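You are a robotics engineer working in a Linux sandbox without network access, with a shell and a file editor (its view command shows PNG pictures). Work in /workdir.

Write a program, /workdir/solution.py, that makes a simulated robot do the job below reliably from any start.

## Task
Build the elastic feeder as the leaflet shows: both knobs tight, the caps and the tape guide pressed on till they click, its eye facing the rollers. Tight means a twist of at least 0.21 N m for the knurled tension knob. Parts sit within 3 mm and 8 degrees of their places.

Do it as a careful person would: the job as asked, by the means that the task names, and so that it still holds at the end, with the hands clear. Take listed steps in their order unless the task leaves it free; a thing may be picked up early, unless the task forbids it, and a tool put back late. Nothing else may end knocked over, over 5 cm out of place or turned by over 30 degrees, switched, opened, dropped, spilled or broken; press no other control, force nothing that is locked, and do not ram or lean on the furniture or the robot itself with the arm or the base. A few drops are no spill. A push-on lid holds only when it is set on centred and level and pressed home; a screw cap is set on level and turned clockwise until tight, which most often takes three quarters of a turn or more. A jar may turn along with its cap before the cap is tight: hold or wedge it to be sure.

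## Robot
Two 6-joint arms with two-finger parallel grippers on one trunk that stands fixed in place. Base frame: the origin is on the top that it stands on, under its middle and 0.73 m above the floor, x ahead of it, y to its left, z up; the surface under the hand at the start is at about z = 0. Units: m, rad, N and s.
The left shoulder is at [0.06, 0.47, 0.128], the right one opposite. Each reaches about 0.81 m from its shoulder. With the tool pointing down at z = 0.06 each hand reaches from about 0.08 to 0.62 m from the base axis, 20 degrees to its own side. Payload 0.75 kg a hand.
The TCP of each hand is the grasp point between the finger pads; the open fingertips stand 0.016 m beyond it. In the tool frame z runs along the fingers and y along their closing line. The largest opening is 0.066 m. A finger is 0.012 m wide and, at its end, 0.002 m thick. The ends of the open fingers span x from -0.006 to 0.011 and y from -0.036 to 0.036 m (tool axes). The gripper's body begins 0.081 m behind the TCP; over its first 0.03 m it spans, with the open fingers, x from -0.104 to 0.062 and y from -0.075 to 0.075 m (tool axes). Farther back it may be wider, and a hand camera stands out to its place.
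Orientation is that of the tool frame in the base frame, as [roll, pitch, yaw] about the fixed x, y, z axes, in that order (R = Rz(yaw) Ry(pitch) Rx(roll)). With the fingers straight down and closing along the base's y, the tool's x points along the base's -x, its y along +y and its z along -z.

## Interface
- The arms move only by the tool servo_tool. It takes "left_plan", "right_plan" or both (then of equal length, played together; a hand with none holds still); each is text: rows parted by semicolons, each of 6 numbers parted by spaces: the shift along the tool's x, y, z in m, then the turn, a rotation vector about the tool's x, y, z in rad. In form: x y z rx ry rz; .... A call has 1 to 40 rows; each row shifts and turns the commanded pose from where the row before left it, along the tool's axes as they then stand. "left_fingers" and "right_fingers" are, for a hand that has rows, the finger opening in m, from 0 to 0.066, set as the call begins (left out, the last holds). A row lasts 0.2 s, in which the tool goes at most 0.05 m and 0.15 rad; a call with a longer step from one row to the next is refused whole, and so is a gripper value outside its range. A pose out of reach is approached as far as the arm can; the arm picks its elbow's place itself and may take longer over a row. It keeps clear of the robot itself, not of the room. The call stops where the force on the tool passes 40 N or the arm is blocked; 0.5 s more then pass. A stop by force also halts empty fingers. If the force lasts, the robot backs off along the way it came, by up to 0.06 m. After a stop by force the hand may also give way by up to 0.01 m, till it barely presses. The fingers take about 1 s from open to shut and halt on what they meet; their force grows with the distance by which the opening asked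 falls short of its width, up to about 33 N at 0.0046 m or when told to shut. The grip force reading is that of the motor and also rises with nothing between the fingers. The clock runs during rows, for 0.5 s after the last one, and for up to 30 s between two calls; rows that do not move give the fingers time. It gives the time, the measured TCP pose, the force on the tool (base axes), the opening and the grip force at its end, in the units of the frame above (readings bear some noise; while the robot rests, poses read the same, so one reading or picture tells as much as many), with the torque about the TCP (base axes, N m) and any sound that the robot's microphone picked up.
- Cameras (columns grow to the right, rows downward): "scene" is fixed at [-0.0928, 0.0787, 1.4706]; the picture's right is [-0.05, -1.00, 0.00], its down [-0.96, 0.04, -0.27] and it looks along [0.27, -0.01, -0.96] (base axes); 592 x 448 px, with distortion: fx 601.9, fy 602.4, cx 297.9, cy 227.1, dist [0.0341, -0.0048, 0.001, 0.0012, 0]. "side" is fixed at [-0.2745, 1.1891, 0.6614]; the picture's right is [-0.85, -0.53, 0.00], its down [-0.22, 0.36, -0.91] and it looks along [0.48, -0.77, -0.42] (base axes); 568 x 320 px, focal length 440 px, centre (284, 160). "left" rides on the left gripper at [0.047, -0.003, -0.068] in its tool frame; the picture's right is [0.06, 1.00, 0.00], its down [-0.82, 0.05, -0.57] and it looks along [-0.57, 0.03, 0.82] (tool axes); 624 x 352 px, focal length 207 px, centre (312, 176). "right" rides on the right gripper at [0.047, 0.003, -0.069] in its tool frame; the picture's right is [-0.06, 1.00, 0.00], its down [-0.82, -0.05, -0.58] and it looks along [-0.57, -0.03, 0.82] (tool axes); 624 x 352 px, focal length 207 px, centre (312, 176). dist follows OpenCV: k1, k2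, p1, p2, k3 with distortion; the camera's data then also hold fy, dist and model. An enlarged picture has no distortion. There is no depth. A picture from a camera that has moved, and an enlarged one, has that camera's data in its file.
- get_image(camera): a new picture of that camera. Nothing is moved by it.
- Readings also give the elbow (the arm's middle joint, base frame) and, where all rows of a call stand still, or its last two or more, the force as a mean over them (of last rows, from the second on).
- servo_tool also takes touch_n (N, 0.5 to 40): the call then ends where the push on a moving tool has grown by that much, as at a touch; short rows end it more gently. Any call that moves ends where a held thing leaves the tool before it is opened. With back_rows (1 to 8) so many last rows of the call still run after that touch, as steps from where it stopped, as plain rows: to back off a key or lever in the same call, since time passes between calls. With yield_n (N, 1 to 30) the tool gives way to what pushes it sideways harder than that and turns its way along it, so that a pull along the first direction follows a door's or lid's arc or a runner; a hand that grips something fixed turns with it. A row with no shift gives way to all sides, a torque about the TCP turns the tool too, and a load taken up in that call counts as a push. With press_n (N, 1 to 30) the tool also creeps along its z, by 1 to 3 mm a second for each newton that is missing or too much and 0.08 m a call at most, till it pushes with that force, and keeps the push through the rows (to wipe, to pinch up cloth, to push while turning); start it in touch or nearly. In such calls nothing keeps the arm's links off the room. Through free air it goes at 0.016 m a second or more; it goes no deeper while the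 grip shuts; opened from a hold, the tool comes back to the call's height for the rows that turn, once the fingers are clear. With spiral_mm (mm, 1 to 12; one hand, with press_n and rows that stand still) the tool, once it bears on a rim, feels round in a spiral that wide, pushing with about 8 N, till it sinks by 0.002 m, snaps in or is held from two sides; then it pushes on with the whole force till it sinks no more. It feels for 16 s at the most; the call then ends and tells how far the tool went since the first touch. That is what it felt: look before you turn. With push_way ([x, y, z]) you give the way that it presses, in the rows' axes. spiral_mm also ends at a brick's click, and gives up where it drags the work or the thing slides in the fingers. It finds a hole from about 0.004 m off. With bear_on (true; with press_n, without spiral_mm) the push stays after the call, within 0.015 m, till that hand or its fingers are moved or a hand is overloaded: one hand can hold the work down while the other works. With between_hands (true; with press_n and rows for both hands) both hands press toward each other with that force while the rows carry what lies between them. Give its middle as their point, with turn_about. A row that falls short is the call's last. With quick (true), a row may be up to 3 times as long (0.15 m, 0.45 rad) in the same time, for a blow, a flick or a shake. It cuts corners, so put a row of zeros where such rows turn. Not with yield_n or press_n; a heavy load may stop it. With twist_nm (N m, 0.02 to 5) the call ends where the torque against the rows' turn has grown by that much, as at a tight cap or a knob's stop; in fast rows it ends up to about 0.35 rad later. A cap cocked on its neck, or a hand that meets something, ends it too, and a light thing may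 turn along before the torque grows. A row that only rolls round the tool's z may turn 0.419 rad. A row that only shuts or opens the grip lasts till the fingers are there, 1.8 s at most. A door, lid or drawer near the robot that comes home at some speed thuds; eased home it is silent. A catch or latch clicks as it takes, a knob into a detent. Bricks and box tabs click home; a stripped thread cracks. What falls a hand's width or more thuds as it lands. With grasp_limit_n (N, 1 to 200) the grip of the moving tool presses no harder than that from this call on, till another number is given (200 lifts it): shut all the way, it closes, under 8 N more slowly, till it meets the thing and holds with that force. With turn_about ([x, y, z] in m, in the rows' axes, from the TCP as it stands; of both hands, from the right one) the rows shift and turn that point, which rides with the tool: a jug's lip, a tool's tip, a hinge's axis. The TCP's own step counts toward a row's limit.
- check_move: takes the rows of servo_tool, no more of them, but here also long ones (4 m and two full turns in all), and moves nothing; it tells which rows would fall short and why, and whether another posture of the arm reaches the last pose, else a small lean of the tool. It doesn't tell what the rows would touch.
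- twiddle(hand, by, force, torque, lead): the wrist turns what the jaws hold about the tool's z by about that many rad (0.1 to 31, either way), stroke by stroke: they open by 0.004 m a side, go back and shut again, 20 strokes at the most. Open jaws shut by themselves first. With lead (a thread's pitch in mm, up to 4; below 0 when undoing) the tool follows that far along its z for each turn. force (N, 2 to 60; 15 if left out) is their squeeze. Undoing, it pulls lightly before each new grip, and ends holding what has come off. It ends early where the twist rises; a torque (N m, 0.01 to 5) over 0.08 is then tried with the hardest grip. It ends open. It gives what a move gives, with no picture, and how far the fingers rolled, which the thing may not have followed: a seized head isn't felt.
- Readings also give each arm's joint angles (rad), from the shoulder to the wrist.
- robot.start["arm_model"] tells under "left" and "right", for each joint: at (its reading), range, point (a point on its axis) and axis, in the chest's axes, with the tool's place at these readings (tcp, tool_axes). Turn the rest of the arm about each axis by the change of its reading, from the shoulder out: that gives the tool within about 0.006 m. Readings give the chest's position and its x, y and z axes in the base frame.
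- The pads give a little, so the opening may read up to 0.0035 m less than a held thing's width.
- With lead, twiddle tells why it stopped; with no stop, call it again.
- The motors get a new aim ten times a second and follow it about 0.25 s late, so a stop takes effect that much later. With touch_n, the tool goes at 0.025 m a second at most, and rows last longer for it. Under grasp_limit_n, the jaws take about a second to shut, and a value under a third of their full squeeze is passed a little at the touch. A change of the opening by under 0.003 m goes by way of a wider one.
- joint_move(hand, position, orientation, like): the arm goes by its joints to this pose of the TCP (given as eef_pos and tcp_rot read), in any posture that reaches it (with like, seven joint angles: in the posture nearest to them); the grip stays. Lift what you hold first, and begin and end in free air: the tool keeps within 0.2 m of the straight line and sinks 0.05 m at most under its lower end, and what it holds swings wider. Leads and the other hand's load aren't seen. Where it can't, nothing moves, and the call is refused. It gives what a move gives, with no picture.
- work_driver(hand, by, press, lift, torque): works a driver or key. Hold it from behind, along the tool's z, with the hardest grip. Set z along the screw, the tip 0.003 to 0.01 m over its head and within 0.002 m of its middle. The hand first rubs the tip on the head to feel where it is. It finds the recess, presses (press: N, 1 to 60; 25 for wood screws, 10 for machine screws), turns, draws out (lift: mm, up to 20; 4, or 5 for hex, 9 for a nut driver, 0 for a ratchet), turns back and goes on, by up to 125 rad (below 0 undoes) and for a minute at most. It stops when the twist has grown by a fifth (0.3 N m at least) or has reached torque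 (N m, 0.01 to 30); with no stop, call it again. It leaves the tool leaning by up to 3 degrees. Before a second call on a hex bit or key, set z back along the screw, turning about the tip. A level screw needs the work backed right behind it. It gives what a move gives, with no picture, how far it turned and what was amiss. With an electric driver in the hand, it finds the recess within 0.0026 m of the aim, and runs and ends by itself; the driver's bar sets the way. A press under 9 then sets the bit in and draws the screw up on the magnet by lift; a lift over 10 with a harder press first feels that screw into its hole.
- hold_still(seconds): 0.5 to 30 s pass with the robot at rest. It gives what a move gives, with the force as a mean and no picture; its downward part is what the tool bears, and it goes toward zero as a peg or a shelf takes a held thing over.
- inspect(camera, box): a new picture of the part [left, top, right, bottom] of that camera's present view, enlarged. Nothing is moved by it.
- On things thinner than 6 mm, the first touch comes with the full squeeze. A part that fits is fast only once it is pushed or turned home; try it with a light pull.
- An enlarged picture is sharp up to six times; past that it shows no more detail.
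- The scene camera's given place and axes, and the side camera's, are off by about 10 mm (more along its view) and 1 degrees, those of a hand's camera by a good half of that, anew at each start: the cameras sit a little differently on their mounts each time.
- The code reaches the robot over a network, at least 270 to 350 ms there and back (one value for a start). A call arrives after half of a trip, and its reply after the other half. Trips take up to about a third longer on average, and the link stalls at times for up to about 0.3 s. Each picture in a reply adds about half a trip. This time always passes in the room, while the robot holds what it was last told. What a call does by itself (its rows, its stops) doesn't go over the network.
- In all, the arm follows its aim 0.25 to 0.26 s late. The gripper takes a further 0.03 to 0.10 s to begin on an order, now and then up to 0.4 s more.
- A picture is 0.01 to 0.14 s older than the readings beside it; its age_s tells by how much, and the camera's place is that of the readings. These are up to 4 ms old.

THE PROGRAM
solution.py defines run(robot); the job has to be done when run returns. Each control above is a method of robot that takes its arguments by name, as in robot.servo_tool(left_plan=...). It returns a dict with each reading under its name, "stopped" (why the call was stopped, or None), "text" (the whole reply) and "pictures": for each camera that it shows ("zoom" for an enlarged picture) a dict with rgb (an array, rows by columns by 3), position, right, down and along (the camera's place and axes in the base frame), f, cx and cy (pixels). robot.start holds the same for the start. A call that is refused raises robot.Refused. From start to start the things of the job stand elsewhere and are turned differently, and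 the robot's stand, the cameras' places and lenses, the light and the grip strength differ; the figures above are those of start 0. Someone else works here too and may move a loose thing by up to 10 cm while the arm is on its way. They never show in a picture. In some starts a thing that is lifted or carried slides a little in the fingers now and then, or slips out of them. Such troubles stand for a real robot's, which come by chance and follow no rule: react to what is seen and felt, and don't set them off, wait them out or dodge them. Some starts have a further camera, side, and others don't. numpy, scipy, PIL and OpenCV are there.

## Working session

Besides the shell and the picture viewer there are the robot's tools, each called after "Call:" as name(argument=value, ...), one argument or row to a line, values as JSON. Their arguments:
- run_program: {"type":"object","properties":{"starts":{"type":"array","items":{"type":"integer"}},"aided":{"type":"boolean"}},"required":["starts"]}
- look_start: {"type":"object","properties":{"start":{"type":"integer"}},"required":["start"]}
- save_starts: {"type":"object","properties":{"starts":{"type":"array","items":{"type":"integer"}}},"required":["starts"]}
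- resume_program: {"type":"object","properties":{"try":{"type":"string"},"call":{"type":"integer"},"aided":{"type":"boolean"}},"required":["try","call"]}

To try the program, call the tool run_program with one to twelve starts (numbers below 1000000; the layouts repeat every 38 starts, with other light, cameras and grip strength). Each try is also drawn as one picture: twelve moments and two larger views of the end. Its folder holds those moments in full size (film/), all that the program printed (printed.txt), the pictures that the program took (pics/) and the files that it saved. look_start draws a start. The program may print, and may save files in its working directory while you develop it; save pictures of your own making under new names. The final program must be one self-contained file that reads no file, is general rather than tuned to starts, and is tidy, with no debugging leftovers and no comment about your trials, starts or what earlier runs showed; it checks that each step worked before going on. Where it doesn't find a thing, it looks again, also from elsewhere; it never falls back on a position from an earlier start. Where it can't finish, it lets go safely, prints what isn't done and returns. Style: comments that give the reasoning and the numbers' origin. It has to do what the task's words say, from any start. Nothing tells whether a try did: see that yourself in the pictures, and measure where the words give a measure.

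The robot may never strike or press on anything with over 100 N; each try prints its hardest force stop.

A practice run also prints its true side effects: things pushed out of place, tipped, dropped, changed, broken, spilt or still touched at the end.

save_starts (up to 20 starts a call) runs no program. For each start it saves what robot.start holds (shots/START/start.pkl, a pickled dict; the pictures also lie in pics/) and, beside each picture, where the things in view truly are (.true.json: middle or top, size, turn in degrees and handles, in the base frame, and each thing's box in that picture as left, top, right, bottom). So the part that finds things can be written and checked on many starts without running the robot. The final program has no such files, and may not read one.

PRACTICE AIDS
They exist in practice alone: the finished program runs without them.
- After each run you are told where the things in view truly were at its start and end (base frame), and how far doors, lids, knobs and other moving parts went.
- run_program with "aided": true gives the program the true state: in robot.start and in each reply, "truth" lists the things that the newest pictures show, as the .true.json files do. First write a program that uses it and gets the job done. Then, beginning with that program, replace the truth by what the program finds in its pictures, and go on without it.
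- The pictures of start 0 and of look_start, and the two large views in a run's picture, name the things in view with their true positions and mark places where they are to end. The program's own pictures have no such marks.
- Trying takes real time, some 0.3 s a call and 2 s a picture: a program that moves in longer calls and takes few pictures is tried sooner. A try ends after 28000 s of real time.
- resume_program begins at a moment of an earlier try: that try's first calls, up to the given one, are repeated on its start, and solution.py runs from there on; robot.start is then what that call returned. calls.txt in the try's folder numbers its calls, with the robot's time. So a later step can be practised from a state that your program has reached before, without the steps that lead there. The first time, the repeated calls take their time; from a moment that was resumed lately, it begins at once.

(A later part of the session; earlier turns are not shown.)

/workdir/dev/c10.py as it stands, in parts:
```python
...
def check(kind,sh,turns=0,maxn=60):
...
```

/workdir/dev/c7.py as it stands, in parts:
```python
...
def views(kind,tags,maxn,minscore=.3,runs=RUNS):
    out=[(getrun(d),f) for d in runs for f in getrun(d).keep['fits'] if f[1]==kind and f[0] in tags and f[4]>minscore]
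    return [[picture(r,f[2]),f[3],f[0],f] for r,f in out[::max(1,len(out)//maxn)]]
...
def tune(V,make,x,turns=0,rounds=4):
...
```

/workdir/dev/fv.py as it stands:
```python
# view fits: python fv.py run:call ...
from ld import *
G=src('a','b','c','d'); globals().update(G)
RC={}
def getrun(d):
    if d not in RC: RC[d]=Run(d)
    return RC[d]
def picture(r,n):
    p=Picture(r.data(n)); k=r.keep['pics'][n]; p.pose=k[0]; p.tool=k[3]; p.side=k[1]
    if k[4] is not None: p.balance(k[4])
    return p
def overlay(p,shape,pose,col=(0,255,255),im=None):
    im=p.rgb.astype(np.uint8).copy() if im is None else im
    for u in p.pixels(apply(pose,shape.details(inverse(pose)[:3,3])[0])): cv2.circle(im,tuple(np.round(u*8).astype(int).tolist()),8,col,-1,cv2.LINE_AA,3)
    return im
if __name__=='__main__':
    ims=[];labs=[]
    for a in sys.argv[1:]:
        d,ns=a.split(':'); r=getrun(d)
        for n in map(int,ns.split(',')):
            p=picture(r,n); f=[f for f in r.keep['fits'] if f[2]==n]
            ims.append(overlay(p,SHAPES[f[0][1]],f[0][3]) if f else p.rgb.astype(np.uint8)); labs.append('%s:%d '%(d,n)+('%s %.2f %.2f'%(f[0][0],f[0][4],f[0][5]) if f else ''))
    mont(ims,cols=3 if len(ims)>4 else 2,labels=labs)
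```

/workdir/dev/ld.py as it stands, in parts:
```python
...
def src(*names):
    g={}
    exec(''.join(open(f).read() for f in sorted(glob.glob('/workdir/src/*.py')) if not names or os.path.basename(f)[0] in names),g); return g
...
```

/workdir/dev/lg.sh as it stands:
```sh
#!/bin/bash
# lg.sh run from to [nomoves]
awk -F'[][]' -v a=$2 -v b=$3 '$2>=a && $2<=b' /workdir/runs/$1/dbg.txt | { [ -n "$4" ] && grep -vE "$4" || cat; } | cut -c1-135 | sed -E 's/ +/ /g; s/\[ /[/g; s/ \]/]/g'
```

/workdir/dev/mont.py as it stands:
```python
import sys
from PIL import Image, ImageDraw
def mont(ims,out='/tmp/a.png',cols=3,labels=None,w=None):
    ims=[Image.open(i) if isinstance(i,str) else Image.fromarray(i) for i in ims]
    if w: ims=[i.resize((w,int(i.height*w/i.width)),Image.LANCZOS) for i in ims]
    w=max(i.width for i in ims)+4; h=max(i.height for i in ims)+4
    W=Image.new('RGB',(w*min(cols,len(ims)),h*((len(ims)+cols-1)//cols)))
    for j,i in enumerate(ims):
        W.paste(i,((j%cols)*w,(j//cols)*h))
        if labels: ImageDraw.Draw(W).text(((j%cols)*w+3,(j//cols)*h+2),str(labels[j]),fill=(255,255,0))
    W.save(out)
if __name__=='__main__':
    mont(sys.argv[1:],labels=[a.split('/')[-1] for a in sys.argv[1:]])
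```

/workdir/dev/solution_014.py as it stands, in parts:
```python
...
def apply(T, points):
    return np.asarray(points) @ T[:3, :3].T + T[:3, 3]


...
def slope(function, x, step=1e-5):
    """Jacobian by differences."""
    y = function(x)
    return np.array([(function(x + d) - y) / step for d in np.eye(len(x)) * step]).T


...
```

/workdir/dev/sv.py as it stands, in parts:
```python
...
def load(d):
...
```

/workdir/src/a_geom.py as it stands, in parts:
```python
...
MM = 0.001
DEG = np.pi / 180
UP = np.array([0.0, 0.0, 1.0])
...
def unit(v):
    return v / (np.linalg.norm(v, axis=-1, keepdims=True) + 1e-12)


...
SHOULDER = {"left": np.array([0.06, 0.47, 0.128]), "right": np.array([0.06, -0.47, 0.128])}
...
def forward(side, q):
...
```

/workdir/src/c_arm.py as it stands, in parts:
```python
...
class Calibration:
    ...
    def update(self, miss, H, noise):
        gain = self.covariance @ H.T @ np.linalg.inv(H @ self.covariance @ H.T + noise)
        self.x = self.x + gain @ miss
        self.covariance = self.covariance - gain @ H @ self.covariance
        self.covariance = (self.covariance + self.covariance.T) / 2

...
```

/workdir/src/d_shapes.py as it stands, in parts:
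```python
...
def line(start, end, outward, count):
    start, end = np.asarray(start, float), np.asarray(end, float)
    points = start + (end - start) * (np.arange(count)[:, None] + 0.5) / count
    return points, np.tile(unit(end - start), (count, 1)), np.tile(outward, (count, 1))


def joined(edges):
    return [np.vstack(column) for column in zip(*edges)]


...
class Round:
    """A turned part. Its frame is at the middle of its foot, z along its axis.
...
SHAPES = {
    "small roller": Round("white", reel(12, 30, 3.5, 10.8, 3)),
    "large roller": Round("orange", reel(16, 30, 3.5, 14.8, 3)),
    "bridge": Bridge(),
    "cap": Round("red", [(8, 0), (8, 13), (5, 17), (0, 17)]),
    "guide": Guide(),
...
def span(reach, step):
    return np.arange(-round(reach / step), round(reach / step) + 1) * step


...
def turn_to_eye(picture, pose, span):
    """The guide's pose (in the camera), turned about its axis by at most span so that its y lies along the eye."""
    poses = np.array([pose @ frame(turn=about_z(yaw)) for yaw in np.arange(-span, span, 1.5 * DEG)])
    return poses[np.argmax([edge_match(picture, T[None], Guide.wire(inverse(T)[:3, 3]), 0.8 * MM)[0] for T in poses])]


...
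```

```bash
cd /workdir && for r in 0 4 17; do echo "--- $r"; n=$(grep "== the guide" runs/014_start$r/dbg.txt | tail -1 | tr -d '[' | cut -d']' -f1); m=$(grep "DONE the guide" runs/014_start$r/dbg.txt | tr -d '[' | cut -d']' -f1); dev/lg.sh 014_start$r $n $m 'base|offset' | awk '/load|press|on pin/ || (/ F / && NR>0 && ($0 ~ /snap|pop|stopped/ || $0 ~ / [1-3][0-9]\.\] w/))' | cut -c1-100; done; echo; dev/lg.sh 014_start1 296 331 'base' | cut -c1-100 | awk 'NR<14 || /snap|pop|press|pin/'
```

```text
--- 0
[265] load guide [2. -0.3 19.2] moved [2.3 -0.2 1.1] [0.4 0.2 -0.] 0.55
[267] load guide [1.5 -0.8 20.4] moved [0.3 0.7 -1.2] [-1.1 -0.4 0.] 0.56
[271] load guide [1. -0.6 21.4] moved [-0.3 0.4 -1.] [-0.6 0.3 -0.] 0.56
[275] load guide [0.3 -0.8 23.5] moved [-0.1 0.8 -2.1] [-1. -0.4 0.] 0.55
[279] load guide [1.4 -0.5 21.2] moved [0.2 -1.2 2.2] [0.1 0.4 -0.] 0.57
[283] load guide [1.8 -0.4 19.4] moved [0.1 -0.5 1.8] [2.2 -0.5 0.] 0.55
[287] load guide [1.4 -0.7 20.8] moved [0.1 0.5 -1.4] [-0.8 -1.3 0.] 0.58
[290] . r 3 [318. -82. 33.] err [-0. 0.2 2.7] F [-1. -2. 10.] w 15.7 snap
[290] pressed guide height -1.3 snap
[293] on pin guide [-0. 0.3 -0.3] 0.61
--- 4
[350] load guide [-0.4 -0.2 24.] moved [-1.6 2.6 -2.5] [-0.8 -0.7 -0.] 0.5
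[352] load guide [1.1 0.3 22.2] moved [-0.1 -1.6 1.8] [-0.3 0.2 0.] 0.48
[356] load guide [2.6 0.7 19.8] moved [-0.1 -1.7 2.4] [0.5 -1. 0.] 0.59
[360] load guide [1.9 0.7 21.6] moved [-0.3 0.7 -1.8] [-1.4 0.8 -0.] 0.56
[365] load guide [2.3 1. 21.] moved [-0.1 -0.4 0.6] [0.3 0.4 -0.] 0.52
[369] load guide [2.6 0.8 20.1] moved [0.3 -0.2 0.8] [0.9 -1. -0.] 0.56
[373] . r 6 [241. -52. 46.] err [1.3 2.7 8.] F [-2. -4. 17.] w 15.8 
[374] load guide [2.8 0.8 19.9] moved [0.1 -0.3 0.2] [-2.6 -0.5 0.] 0.56
[377] load guide [2.6 0.8 20.2] moved [-0.1 0.2 -0.3] [0.4 0.2 0.] 0.54
[382] load guide [2.9 0.7 19.2] moved [0.2 -0.3 0.9] [1.3 -0.6 0.] 0.57
[387] load guide [2.9 0.8 19.8] moved [-0.1 -0. -0.6] [-1.4 0.5 0.] 0.59
[391] load guide [2.8 0.8 20.] moved [0. 0.2 -0.1] [0.7 -0.4 0.] 0.6
[396] load guide [3.1 0.8 19.7] moved [0.1 -0.3 0.3] [-0.9 -0.1 0.] 0.57
[402] load guide [2.9 0.8 19.4] moved [-0.1 0.1 0.4] [1. 0.4 0.] 0.56
[405] . r 4 [239. -55. 33.] err [0. -0.1 4.7] F [-1. -0. 13.] w 15.8 
[406] . r 3 [240. -55. 33.] err [0.1 -0.1 6.6] F [-3. -4. 19.] w 15.8 
[407] . r 4 [240. -55. 33.] err [0.1 -0.1 8.6] F [-3. -4. 20.] w 15.8 
[408] . r 3 [240. -55. 33.] err [0.3 0.2 10.7] F [-3. -6. 22.] w 15.8 
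[409] . r 4 [240. -55. 33.] err [0.3 0.2 12.7] F [-4. -7. 25.] w 15.8 
[410] . r 4 [240. -55. 33.] err [0.3 0.2 14.7] F [-5. -9. 28.] w 15.8 
[411] . r 4 [240. -55. 33.] err [0.3 0.2 16.7] F [-7. -11. 32.] w 15.9 
[412] . r 3 [240. -55. 33.] err [0.3 0.1 18.8] F [-7. -12. 35.] w 15.9 
[412] pressed guide height 0.8 
[416] on pin guide [0.6 -0.5 0.9] 0.62
[419] . r 5 [238. -56. 33.] err [-0.9 -1. -2.] F [0. -2. 5.] w 16.0 snap
[419] pressed guide height -1.1 snap
[422] on pin guide [0.3 -1.3 2.2] 0.64
--- 17
[333] load guide [-0.5 -0.2 17.1] moved [-0.5 0.5 -1.4] [-0.5 0.5 0.] 0.58
[335] load guide [0.3 0.1 15.5] moved [-0. -0.8 1.6] [0.1 2.7 0.1] 0.5
[340] load guide [-0.9 -0. 18.] moved [-0. 1.2 -2.5] [-1. -1.6 0.] 0.53
[345] load guide [-0.6 0. 17.5] moved [0. -0.3 0.6] [0.2 0. -0.] 0.51
[350] load guide [-1.1 -0.1 18.7] moved [0. 0.5 -1.3] [-0.8 0.3 0.] 0.49
[355] load guide [-0.7 -0.2 17.6] moved [0.1 -0.4 1.1] [0.9 -0.8 0.1] 0.53
[360] . r 6 [316. -136. 42.] err [1.9 3.1 6.6] F [-2. -4. 20.] w 15.8 
[361] load guide [-0.2 0.2 16.9] moved [-0.2 -0.6 0.7] [-2.8 -1.4 -0.] 0.53
[364] load guide [0.3 -0.1 15.5] moved [0.4 -0.4 1.4] [2. 0.1 -0.] 0.59
[368] load guide [0.3 0.1 16.3] moved [-0.1 -0.1 -0.8] [-2. -0.7 0.] 0.55
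[372] load guide [0.2 -0. 16.] moved [0.1 0.1 0.2] [1.5 0.7 -0.] 0.55
[375] load guide [-0. -0.1 16.6] moved [-0. 0.3 -0.6] [-1.1 -0.9 0.] 0.58
[377] . r 6 [314. -139. 30.] err [-0.1 0.3 2.4] F [-2. -3. 17.] w 15.8 
[378] . r 4 [314. -139. 30.] err [-0. 0.4 4.4] F [-3. -4. 19.] w 15.8 
[379] . r 4 [314. -139. 30.] err [-0.1 0.3 6.5] F [-4. -5. 21.] w 15.8 
[380] . r 3 [314. -139. 30.] err [-0.1 0.4 8.4] F [-5. -7. 24.] w 15.8 
[381] . r 4 [314. -139. 30.] err [-0. 0.4 10.4] F [-7. -9. 28.] w 15.8 
[382] . r 3 [314. -139. 30.] err [-0.1 0.4 12.4] F [-8. -10. 30.] w 15.8 
[383] . r 3 [314. -139. 30.] err [-0.1 0.3 14.4] F [-9. -12. 34.] w 15.8 
[384] . r 3 [314. -139. 30.] err [0. 0.2 16.6] F [-9. -14. 37.] w 15.7 stopped in row 3 (right hand)
[384] pressed guide height 0.7 
[387] on pin guide [0.1 -0.2 2.] 0.61
[391] . r 4 [316. -138. 35.] err [0.4 0.5 2.4] F [-2. -5. 15.] w 15.6 snap
[391] pressed guide height 0.4 snap
[394] on pin guide [0.2 0. -0.2] 0.64

[296] on pin cap [-0.5 0.3 -1.3] 0.75
[297] . r 5 [249. 16. 69.] err [-0.9 -0.3 -0.6] F [-1. 1. 1.] w 24.5 
[298] . r 5 [250. 16. 69.] err [-0.5 -0.9 -0.7] F [-0. -1. 2.] w 14.8 
[299] . r 3 [250. 16. 69.] err [-0.5 -0.8 0.] F [-0. 0. 6.] w 14.8 
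[300] . r 3 [250. 16. 69.] err [-0.5 -0.8 2.] F [1. 0. 10.] w 14.8 
[301] . r 4 [250. 16. 69.] err [-0.5 -0.8 4.] F [-0. -1. 14.] w 14.8 
[302] . r 3 [250. 16. 69.] err [-0.4 -0.8 6.] F [-1. -3. 15.] w 14.8 
[303] . r 4 [250. 16. 69.] err [-0.4 -0.7 8.] F [-1. -4. 18.] w 14.8 
[304] . r 3 [250. 16. 69.] err [-0.3 -0.6 10.] F [-1. -5. 19.] w 14.8 
[305] . r 4 [250. 16. 69.] err [-0.3 -0.6 11.9] F [-2. -7. 19.] w 14.8 
[306] . r 3 [250. 16. 69.] err [-0.2 -0.4 13.9] F [-3. -8. 22.] w 14.8 
[307] . r 4 [250. 16. 69.] err [-0.2 -0.4 15.8] F [-2. -8. 22.] w 14.8 
[307] pressed cap height -2.3 
[311] on pin cap [-0.2 0. -0.7] 0.78
[323] pressed cap height -3.5 
[327] on pin cap [-0.5 0.1 -1.3] 0.78
[329] UNFINISHED the cap on the front pin won't go home
[330] . r 33 [329. -500. 300.] err [-1.4 -0.3 0.3] F [0. -0. -2.] w 14.0 pop
```

```bash
cd /workdir/dev && python fv.py 014_start0:265,279 014_start4:369 014_start17:345 && cat c5.py | head -30
```

```text
# evidence maps with a trial profile: 
from c3 import *
def items_for(kind,tags,runs,shape,maxn=14,minscore=0.3):
    out=[]
    for d in runs:
        r=getrun(d); F=[f for f in r.keep['fits'] if f[1]==kind and f[0] in tags and f[4]>minscore]
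        out+=[(r,f) for f in F]
    out=out[::max(1,len(out)//maxn)]
    SHAPES[kind]=shape; res=[]
    for r,f in out:
        p,(pose,sc)=refit(r,f); res.append((p,pose,sc,f[0]))
    return res
RUNS=['014_start0','014_start1','014_start4','014_start17']
if __name__=='__main__':
    ims=[]
    top=Round('black',[(13.8,15),(4.3,15)]); top.solid[:]=0
    it=items_for('knob',('table',),RUNS,top); print([(round(s,2),round((p.pose@T)[2,3]/MM,1)) for p,T,s,t in it])
    ims.append(draw(*evidence([i[:2] for i in it],SHAPES['knob'].__class__('black',washer(15,15,4.3))),top,3))
    for kind in ('cap','guide'):
        it=items_for(kind,('table','pin'),RUNS,SHAPES[kind]); sh=SHAPES[kind]; sh.top=sh.height+2*MM
        ims.append(draw(*evidence([i[:2] for i in it],sh),sh,3))
    mont(ims)
```

View /tmp/a.png

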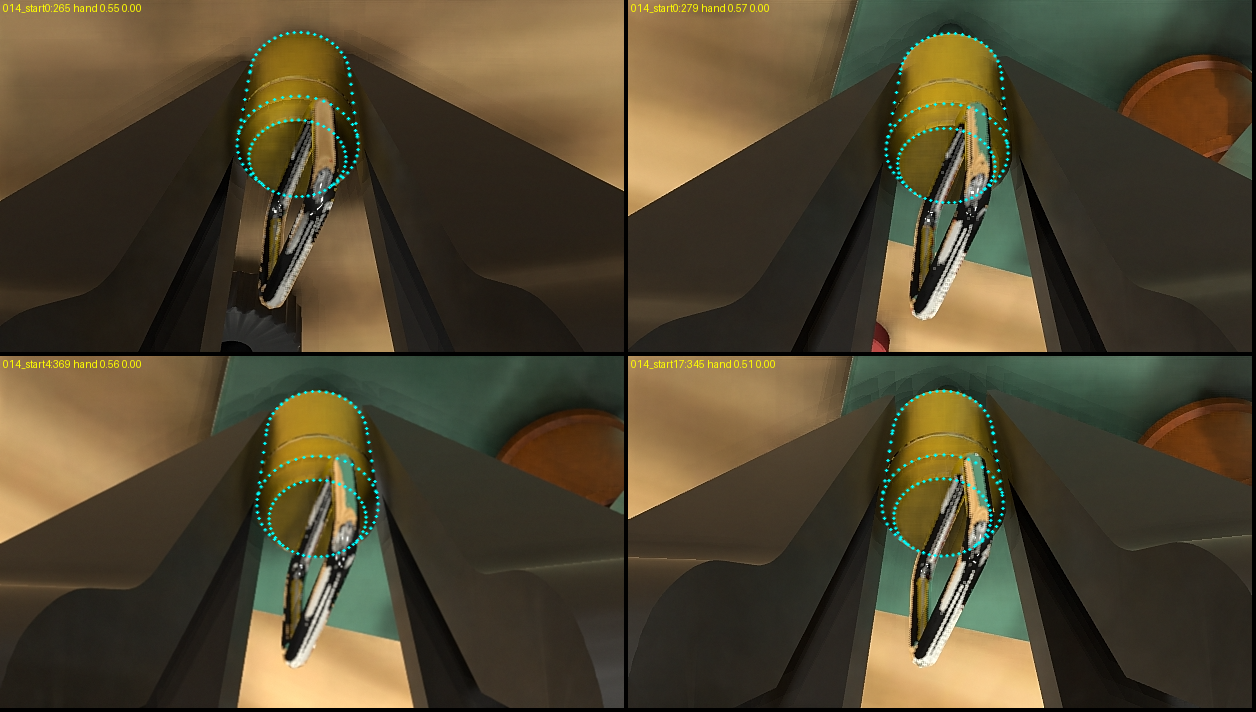

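```bash
cd /workdir/dev && cat > d8.py <<'EOF'
from c7 import *
class G2(Round):
    def __init__(self,x):
        r,ridge,sh,rt,zt,wy,wtop,wlow,wr=x
        super().__init__("yellow",[(r,0),(r,ridge),(r,sh),(rt,zt),(0,zt)]); self.x=x
    def wire(self,eye):
        r,ridge,sh,rt,zt,wy,wtop,wlow,wr=self.x; edges=[]
        for ends in (((0,-7,wtop),(0,7,wtop)),((0,-7,wlow),(0,7,wlow)),((0,wy,29),(0,wy,39)),((0,-wy,29),(0,-wy,39))):
            points,along,_=line(*np.array(ends)*MM,UP,8); side=unit(np.cross(along,points-eye))
            edges+=[(points+side*sign*wr*MM,along,side*sign) for sign in (-1,1)]
        return joined(edges)
    def details(self,eye): return joined([super().details(eye),self.wire(eye)])
if __name__=='__main__':
    V=views('guide',('table','pin'),14)+views('guide',('hand',),8)
    for v in V:
        v[1]=turn_to_eye(v[0],v[1],90*DEG)
    x,S=tune(V,G2,np.array([9,15.5,21.5,7,24,11,43,25.2,1.2]),span(4*DEG,2*DEG),4); print(np.round(S,2))
    sh=G2(x); ims=[overlay(v[0],sh,v[1]) for v in (V[0],V[5],V[-1],V[-4])]; mont(ims)
EOF
time python d8.py
```

```text
0 0.606 [ 9.  15.5 21.5  7.  24.1 11.  42.7 25.2  1.2]
1 0.611 [ 9.  15.5 21.5  7.  24.2 11.  42.7 25.2  1.2]
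2 0.613 [ 9.  15.5 21.5  7.  24.2 11.  42.7 25.2  1.2]
3 0.614 [ 9.  15.5 21.5  7.  24.2 11.  42.6 25.2  1.2]
[0.57 0.62 0.65 0.58 0.59 0.66 0.66 0.53 0.52 0.6  0.63 0.68 0.61 0.62 0.59 0.65 0.61 0.63 0.64 0.6  0.58 0.62 0.64]
real	0m38.220s
user	0m27.370s
sys	0m7.840s
```

View /tmp/a.png

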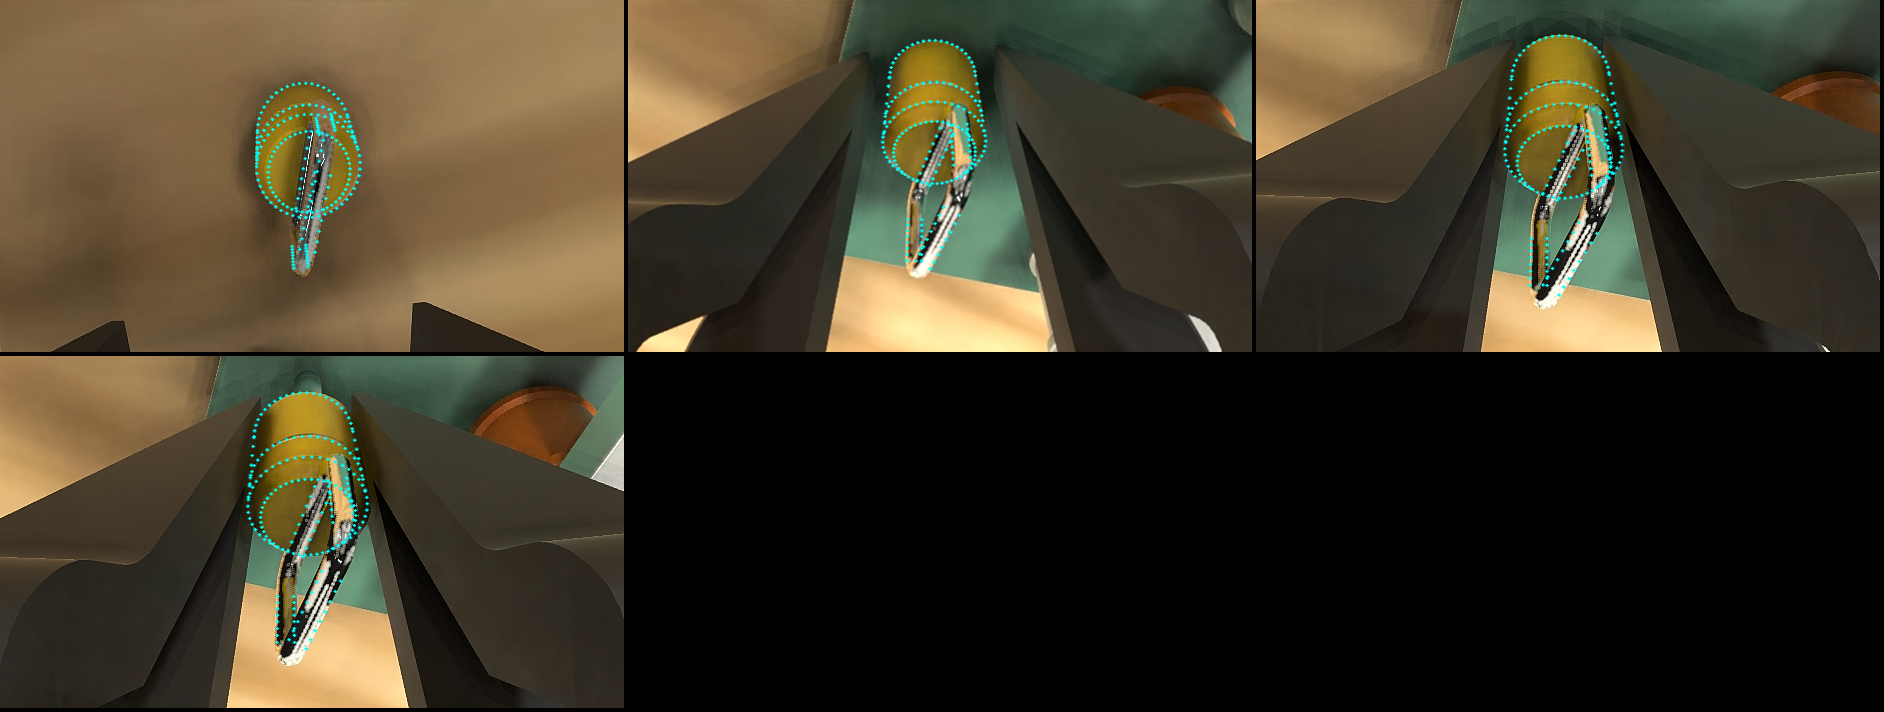

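```bash
cd /workdir/dev && cat > d9.py <<'EOF'
from d8 import *
from c10 import check
check('guide',G2([9,15.5,21.5,7,24.2,11,42.6,25.2,1.2]),span(4*DEG,2*DEG))
check('guide',Round('yellow',[(9,0),(9,15.5),(9,21.5),(7,24.2),(0,24.2)]))
check('cap',Round('red',[(8,0),(8,9),(8,13.3),(4.8,16.7),(0,16.7)]))
check('cap',SHAPES['cap'])
ims=[];labs=[]
for d in ('014_start4','014_start17','014_start0'):
    r=getrun(d); F=[f for f in r.keep['fits'] if f[1]=='knob' and f[0]=='hand']
    for f in (F[0],F[5]): p=picture(r,f[2]); ims.append(np.clip((p.rgb/255)**0.6*255*1.25,0,255).astype(np.uint8)); labs.append('%s %d'%(d,f[2]))
mont(ims,cols=2,labels=labs)
EOF
python d9.py
```

```text
guide score 0.61 min 0.59 first z,tx,ty [ 0.8 -0.5 -0.4] +- [1.4 0.3 0.5] jitter [1.13 0.23 2.67 2.1  0.68]
guide score 0.55 min 0.50 first z,tx,ty [-1.5 -0.6  0.1] +- [0.6 0.4 0.6] jitter [0.91 0.32 1.72 1.15 1.3 ]
cap score 0.72 min 0.65 first z,tx,ty [ 0.7  0.3 -0.1] +- [1.1 1.8 0.3] jitter [0.36 0.21 0.77 0.78 0.93]
cap score 0.72 min 0.64 first z,tx,ty [ 0.5 -0.1  0.1] +- [1.  1.3 0.3] jitter [0.29 0.18 0.42 0.59 0.69]
```

View /tmp/a.png

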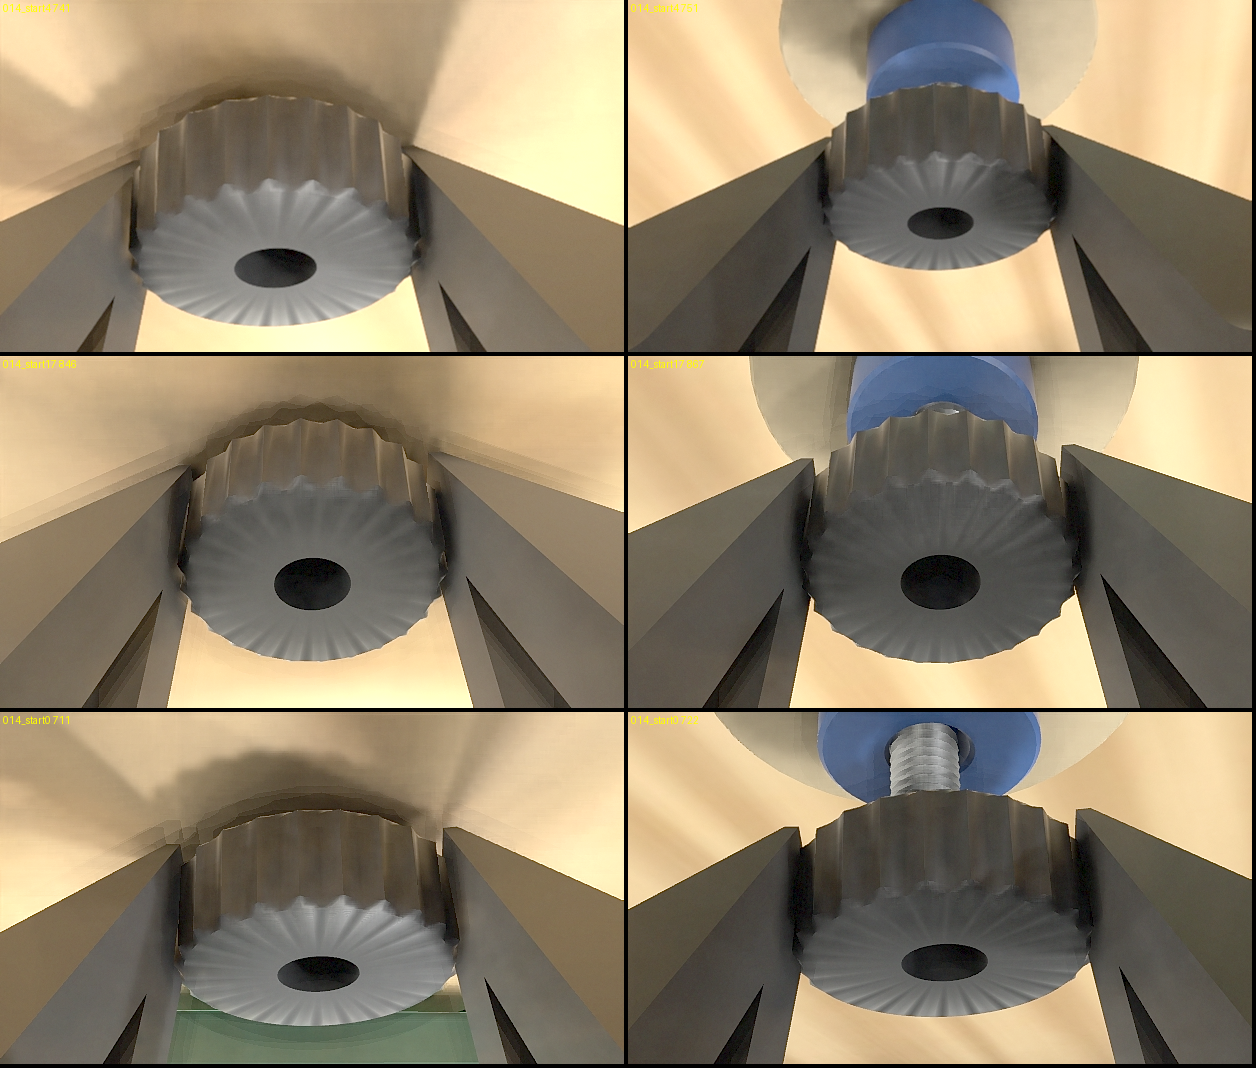

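```bash
cd /workdir/dev && cat > d10.py <<'EOF'
from ld import *
G=src('a','b','c'); globals().update(G)
rows=[]
for d,hi in [('014_start0',dict(left=440,right=910)),('014_start1',dict(left=999,right=999)),('014_start17',dict(left=460,right=380)),('014_start4',dict(left=740,right=19))]:
  L=pickle.load(open('/workdir/runs/%s/log.pkl'%d,'rb')); last={}
  for n,s,aim,q,trim,dr in L['keep']['moves']:
    r=L['calls'][n-1][2]; g=aim+trim; T=forward(s,g); k=L['calls'][n-1][1][s+'_plan'].count(';')+1
    if s in last and n<hi[s] and np.linalg.norm(r[s+'_force'])<6:
        dz=T[2,3]-last[s][2,3]; e=(forward(s,q)-T)[:3,3]*1e3; u=unit((T[:3,3]-SHOULDER[s])*[1,1,0]); 
        if np.linalg.norm((T-last[s])[:3,3])>0.006: rows.append((np.linalg.norm((T[:3,3]-SHOULDER[s])[:2]),T[2,3],dz,e@u,e@np.cross(UP,u),e[2],*dr[:3],k,np.linalg.norm((T-last[s])[:2,3]),(g-lastg[s])[1]))
    last[s]=T; lastg=globals().setdefault('lastg',{}); lastg[s]=g
A=np.array(rows)
for name,m in (('down short',(A[:,2]<-0.006)&(A[:,2]>-0.03)&(A[:,10]<0.012)),('down long',(A[:,2]<=-0.03)&(A[:,10]<0.02)),('up',(A[:,2]>0.01)&(A[:,10]<0.01)),('travel',A[:,10]>0.05)):
  for lo,hi in ((0,.3),(.3,.42),(.42,.5),(.5,.7)):
    for zl,zh in ((0,.06),(.06,.2)):
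      for sd in (1,-1):
        B=A[m&(A[:,0]>lo)&(A[:,0]<=hi)&(A[:,1]>zl)&(A[:,1]<=zh)&(A[:,7]==sd)]
        if len(B)>3: print('%-10s r %.2f z %.2f sh%+d n %2d'%(name,B[:,0].mean(),B[:,1].mean(),sd,len(B)),'rad,tan,z',B[:,3:6].mean(0).round(1),B[:,3:6].std(0).round(1),'tan*dir %.1f'%(B[:,4]*B[:,6]).mean(),'elb %.1f'%B[:,8].mean())
EOF
python d10.py
```

```text
down short r 0.24 z 0.02 sh+1 n  6 rad,tan,z [ 1.9 -1.1  2.2] [1.4 1.2 1.5] tan*dir 0.5 elb 1.0
down short r 0.36 z 0.02 sh+1 n  7 rad,tan,z [ 0.9 -1.1  1.1] [1.3 1.3 1.9] tan*dir 0.5 elb 1.0
down short r 0.37 z 0.11 sh+1 n 16 rad,tan,z [ 0.6 -0.4 -2.2] [0.7 1.  1.6] tan*dir -0.2 elb 1.0
down short r 0.45 z 0.03 sh+1 n 16 rad,tan,z [-0.2 -0.8 -0.1] [1.6 1.1 2.4] tan*dir 0.5 elb 1.0
down short r 0.46 z 0.10 sh+1 n 19 rad,tan,z [-0.3 -0.1  0.6] [1.3 1.6 2.5] tan*dir -0.2 elb 1.0
down short r 0.55 z 0.02 sh+1 n  6 rad,tan,z [ 0.1  0.4 -2.5] [0.9 0.5 3.3] tan*dir 0.2 elb 1.0
down short r 0.53 z 0.08 sh+1 n 29 rad,tan,z [-0.4 -0.4 -0.7] [1.1 1.1 2.8] tan*dir 0.3 elb 1.0
down long  r 0.24 z 0.04 sh+1 n  9 rad,tan,z [ 1.1 -0.7  0.4] [1.5 1.1 2.9] tan*dir 0.7 elb 1.0
down long  r 0.35 z 0.04 sh+1 n  9 rad,tan,z [ 1.1 -0.8  0.3] [1.2 1.2 2.7] tan*dir 0.4 elb 1.0
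down long  r 0.45 z 0.04 sh+1 n 15 rad,tan,z [ 0.1 -1.  -0.8] [1.1 1.4 3.6] tan*dir 0.9 elb 1.0
down long  r 0.55 z 0.04 sh+1 n  7 rad,tan,z [-0.4 -0.4 -2.1] [1.6 1.3 2.6] tan*dir 0.4 elb 1.0
up         r 0.38 z 0.13 sh-1 n  8 rad,tan,z [-0.2 -1.2 -4. ] [0.6 0.9 0.7] tan*dir 0.8 elb -1.0
up         r 0.46 z 0.11 sh-1 n 11 rad,tan,z [-1.1  0.4 -0.7] [1.3 0.9 1.6] tan*dir 0.5 elb -0.8
up         r 0.52 z 0.09 sh-1 n 15 rad,tan,z [-0.6 -0.4 -1.1] [1.  1.5 1.2] tan*dir 0.8 elb -0.7
travel     r 0.24 z 0.11 sh-1 n  9 rad,tan,z [ 1.2 -1.1 -0.7] [1.6 1.1 2.4] tan*dir -0.3 elb 1.0
travel     r 0.38 z 0.13 sh+1 n 10 rad,tan,z [-0.2 -0.1 -3. ] [1.  1.  2.6] tan*dir -0.1 elb 0.6
travel     r 0.37 z 0.11 sh-1 n  7 rad,tan,z [-0.1 -0.8 -0.1] [1.5 1.4 2.7] tan*dir -0.4 elb 1.0
travel     r 0.46 z 0.10 sh+1 n 20 rad,tan,z [ -7.7 -18.7   1.2] [20.5 54.8 12.6] tan*dir -17.9 elb 0.0
travel     r 0.46 z 0.12 sh-1 n  8 rad,tan,z [-0.6 -0.1  0.9] [1.2 0.7 1.6] tan*dir 0.0 elb 1.0
travel     r 0.52 z 0.10 sh+1 n 16 rad,tan,z [-7.  11.6  0.5] [15.8 33.2  7.4] tan*dir -11.9 elb 0.5
travel     r 0.54 z 0.13 sh-1 n  6 rad,tan,z [-1.4 -0.6  0.6] [0.7 1.2 1.3] tan*dir 1.1 elb 1.0
```

```bash
cd /workdir/dev && grep -c 'reply.get("heard")' solution_014.py; python - <<'EOF'
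from ld import *
G=src('a','b','c'); globals().update(G)
for d,a,b in (('014_start17',378,383),('014_start4',406,412),('014_start1',301,306)):
    L=pickle.load(open('/workdir/runs/%s/log.pkl'%d,'rb')); mv={m[0]:m for m in L['keep']['moves']}; s=mv[a][1]; q=mv[a][3]
    F=lambda n:np.array(L['calls'][n-1][2].get(s+'_mean force',L['calls'][n-1][2][s+'_force']))
    J=slope(lambda x:apply(forward(s,x),[0,0,.016]),q); dc=(forward(s,mv[b][2])-forward(s,mv[a][2]))[:3,3]
    print(d,'dF',F(b)-F(a),'model',[(-np.linalg.inv(J@np.diag(1/np.array(K))@J.T)@dc).round(1) for K in ([61,380,325,111,53,14.9],[61,380,380,111,100,14.9])],'dq',((mv[b][3]-mv[a][3])*1e3).round(),'dcmd',((mv[b][2]-mv[a][2])*1e3).round())
    print([ (i+1,c[0]) for i,c in enumerate(L['calls']) if isinstance(c[2],dict) and c[2].get('heard') and c[0]!='servo_tool'])
EOF
cd ..; dev/lg.sh 014_start1 286 296 base | cut -c1-100;  dev/lg.sh 014_start17 288 318 'base|offset|load' | cut -c1-100
```

```text
2
014_start17 dF [-5.52 -7.24 14.72] model [array([-5.1, -6.6, 20.4]), array([-7.3, -9.5, 22.9])] dq [  1.  -7.  12.  -3. -19.   7.] dcmd [ -0.  19.  10.  -0. -29.   1.]
[]
014_start4 dF [-3.97 -8.72 16.26] model [array([-3.1, -7.1, 20.2]), array([ -4.6, -10.5,  22.6])] dq [ -1.  -8.  13.   2. -20.   5.] dcmd [ -0.  20.  12.  -0. -32.   1.]
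[]
014_start1 dF [-2.82 -6.83  7.18] model [array([-1.5, -3.9, 11.6]), array([-2.3, -6. , 12.6])] dq [ -0.  -6.  12.   0. -17.  -1.] dcmd [ -0.  10.  17.  -0. -27.   0.]
[]
[286] . r 3 [250. 16. 69.] err [0. 0.4 7.2] F [-2. -5. 9.] w 14.7 
[287] . r 3 [249. 16. 68.] err [-0.3 -0.4 8.2] F [-3. -10. 16.] w 14.6 
[288] . r 3 [249. 16. 68.] err [-0.2 -0.4 10.2] F [-4. -11. 18.] w 14.6 
[289] . r 3 [249. 16. 68.] err [-0.2 -0.3 12.1] F [-3. -12. 19.] w 14.6 
[290] . r 4 [249. 16. 68.] err [-0.2 -0.2 14.1] F [-4. -12. 23.] w 14.6 
[291] . r 3 [249. 16. 68.] err [-0.1 -0.2 16.] F [-4. -13. 25.] w 14.6 
[292] . r 4 [249. 16. 68.] err [-0.1 -0.2 18.] F [-5. -15. 27.] w 14.4 
[292] pressed cap height -0.0 
[293] . r 2 [249. 16. 68.] err [-0.1 -0.1 0.1] F [0. -5. 2.] w 14.4 
[294] . r 5 [249. 16. 68.] err [-0.5 0. 0.1] F [-0. -3. 4.] w 24.4 
[296] on pin cap [-0.5 0.3 -1.3] 0.75
[288] . r 4 [350. -76. 69.] err [0.1 0.6 7.7] F [-3. -4. 18.] w 14.8 
[289] . r 4 [350. -76. 69.] err [0.1 0.5 9.6] F [-2. -3. 20.] w 14.8 
[290] . r 3 [350. -76. 69.] err [0. 0.5 11.5] F [-3. -4. 20.] w 14.8 
[291] . r 3 [350. -75. 68.] err [0.3 0.9 12.7] F [-3. -4. 20.] w 14.1 
[292] . r 4 [350. -75. 68.] err [0.3 0.9 14.6] F [-4. -6. 24.] w 14.1 
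[293] . r 3 [350. -75. 68.] err [0.3 1. 16.6] F [-5. -7. 27.] w 14.1 
[293] pressed cap height -1.4 
[294] . r 2 [350. -75. 68.] err [0.4 1. 0.1] F [2. 1. 0.] w 14.1 
[295] . r 5 [346. -74. 68.] err [-3.7 2.1 0.1] F [-1. 0. 6.] w 23.7 
[297] on pin cap [-0.2 0. 0.2] 0.73
[298] . r 4 [349. -76. 69.] err [-0.2 -0.3 -2.4] F [1. 1. 1.] w 23.8 
[299] . r 5 [349. -77. 68.] err [-0.5 -0.4 -3.1] F [-0. -1. 1.] w 13.9 
[300] . r 4 [349. -77. 68.] err [-0.5 -0.4 -1.] F [-1. -1. 10.] w 13.9 
[301] . r 4 [349. -77. 68.] err [-0.5 -0.4 1.] F [-0. -1. 13.] w 13.9 
[302] . r 3 [349. -77. 68.] err [-0.4 -0.4 3.] F [-2. -2. 15.] w 13.9 
[303] . r 4 [349. -77. 68.] err [-0.4 -0.4 5.] F [-2. -3. 17.] w 13.9 
[304] . r 3 [349. -77. 68.] err [-0.5 -0.4 7.] F [-2. -3. 19.] w 13.9 
[305] . r 4 [349. -77. 68.] err [-0.5 -0.4 9.] F [-2. -3. 19.] w 13.9 
[306] . r 4 [349. -77. 68.] err [-0.6 -0.4 10.9] F [-3. -4. 22.] w 13.9 
[307] . r 4 [349. -77. 68.] err [-0.6 -0.4 12.9] F [-4. -4. 22.] w 13.9 
[308] . r 4 [349. -77. 68.] err [-0.7 -0.4 14.9] F [-4. -4. 24.] w 13.9 
[308] pressed cap height -3.1 
[309] . r 2 [348. -77. 68.] err [-1.1 -0.7 0.1] F [0. 2. 3.] w 13.9 pop
[310] . r 5 [349. -79. 68.] err [-0. -2.9 0.2] F [0. -1. 4.] w 23.6 
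[312] on pin cap [-0. -0.3 0.] 0.78
[313] . r 4 [348. -79. 69.] err [-1.5 -3. -1.6] F [1. 2. 1.] w 23.8 snap
[314] . r 2 [349. -77. 68.] err [-0.7 -1. -2.8] F [-2. -2. 4.] w 23.8 
[315] . r 5 [348. -77. 68.] err [-0.8 -0.6 -2.8] F [-1. -2. 4.] w 14.1 
[315] pressed cap height -2.8 popsnap
[316] . r 5 [348. -76. 68.] err [-1.6 -0.1 -3.1] F [-1. -2. 4.] w 24.1 pop
[318] on pin cap [-0.4 0. -0.3] 0.75
```

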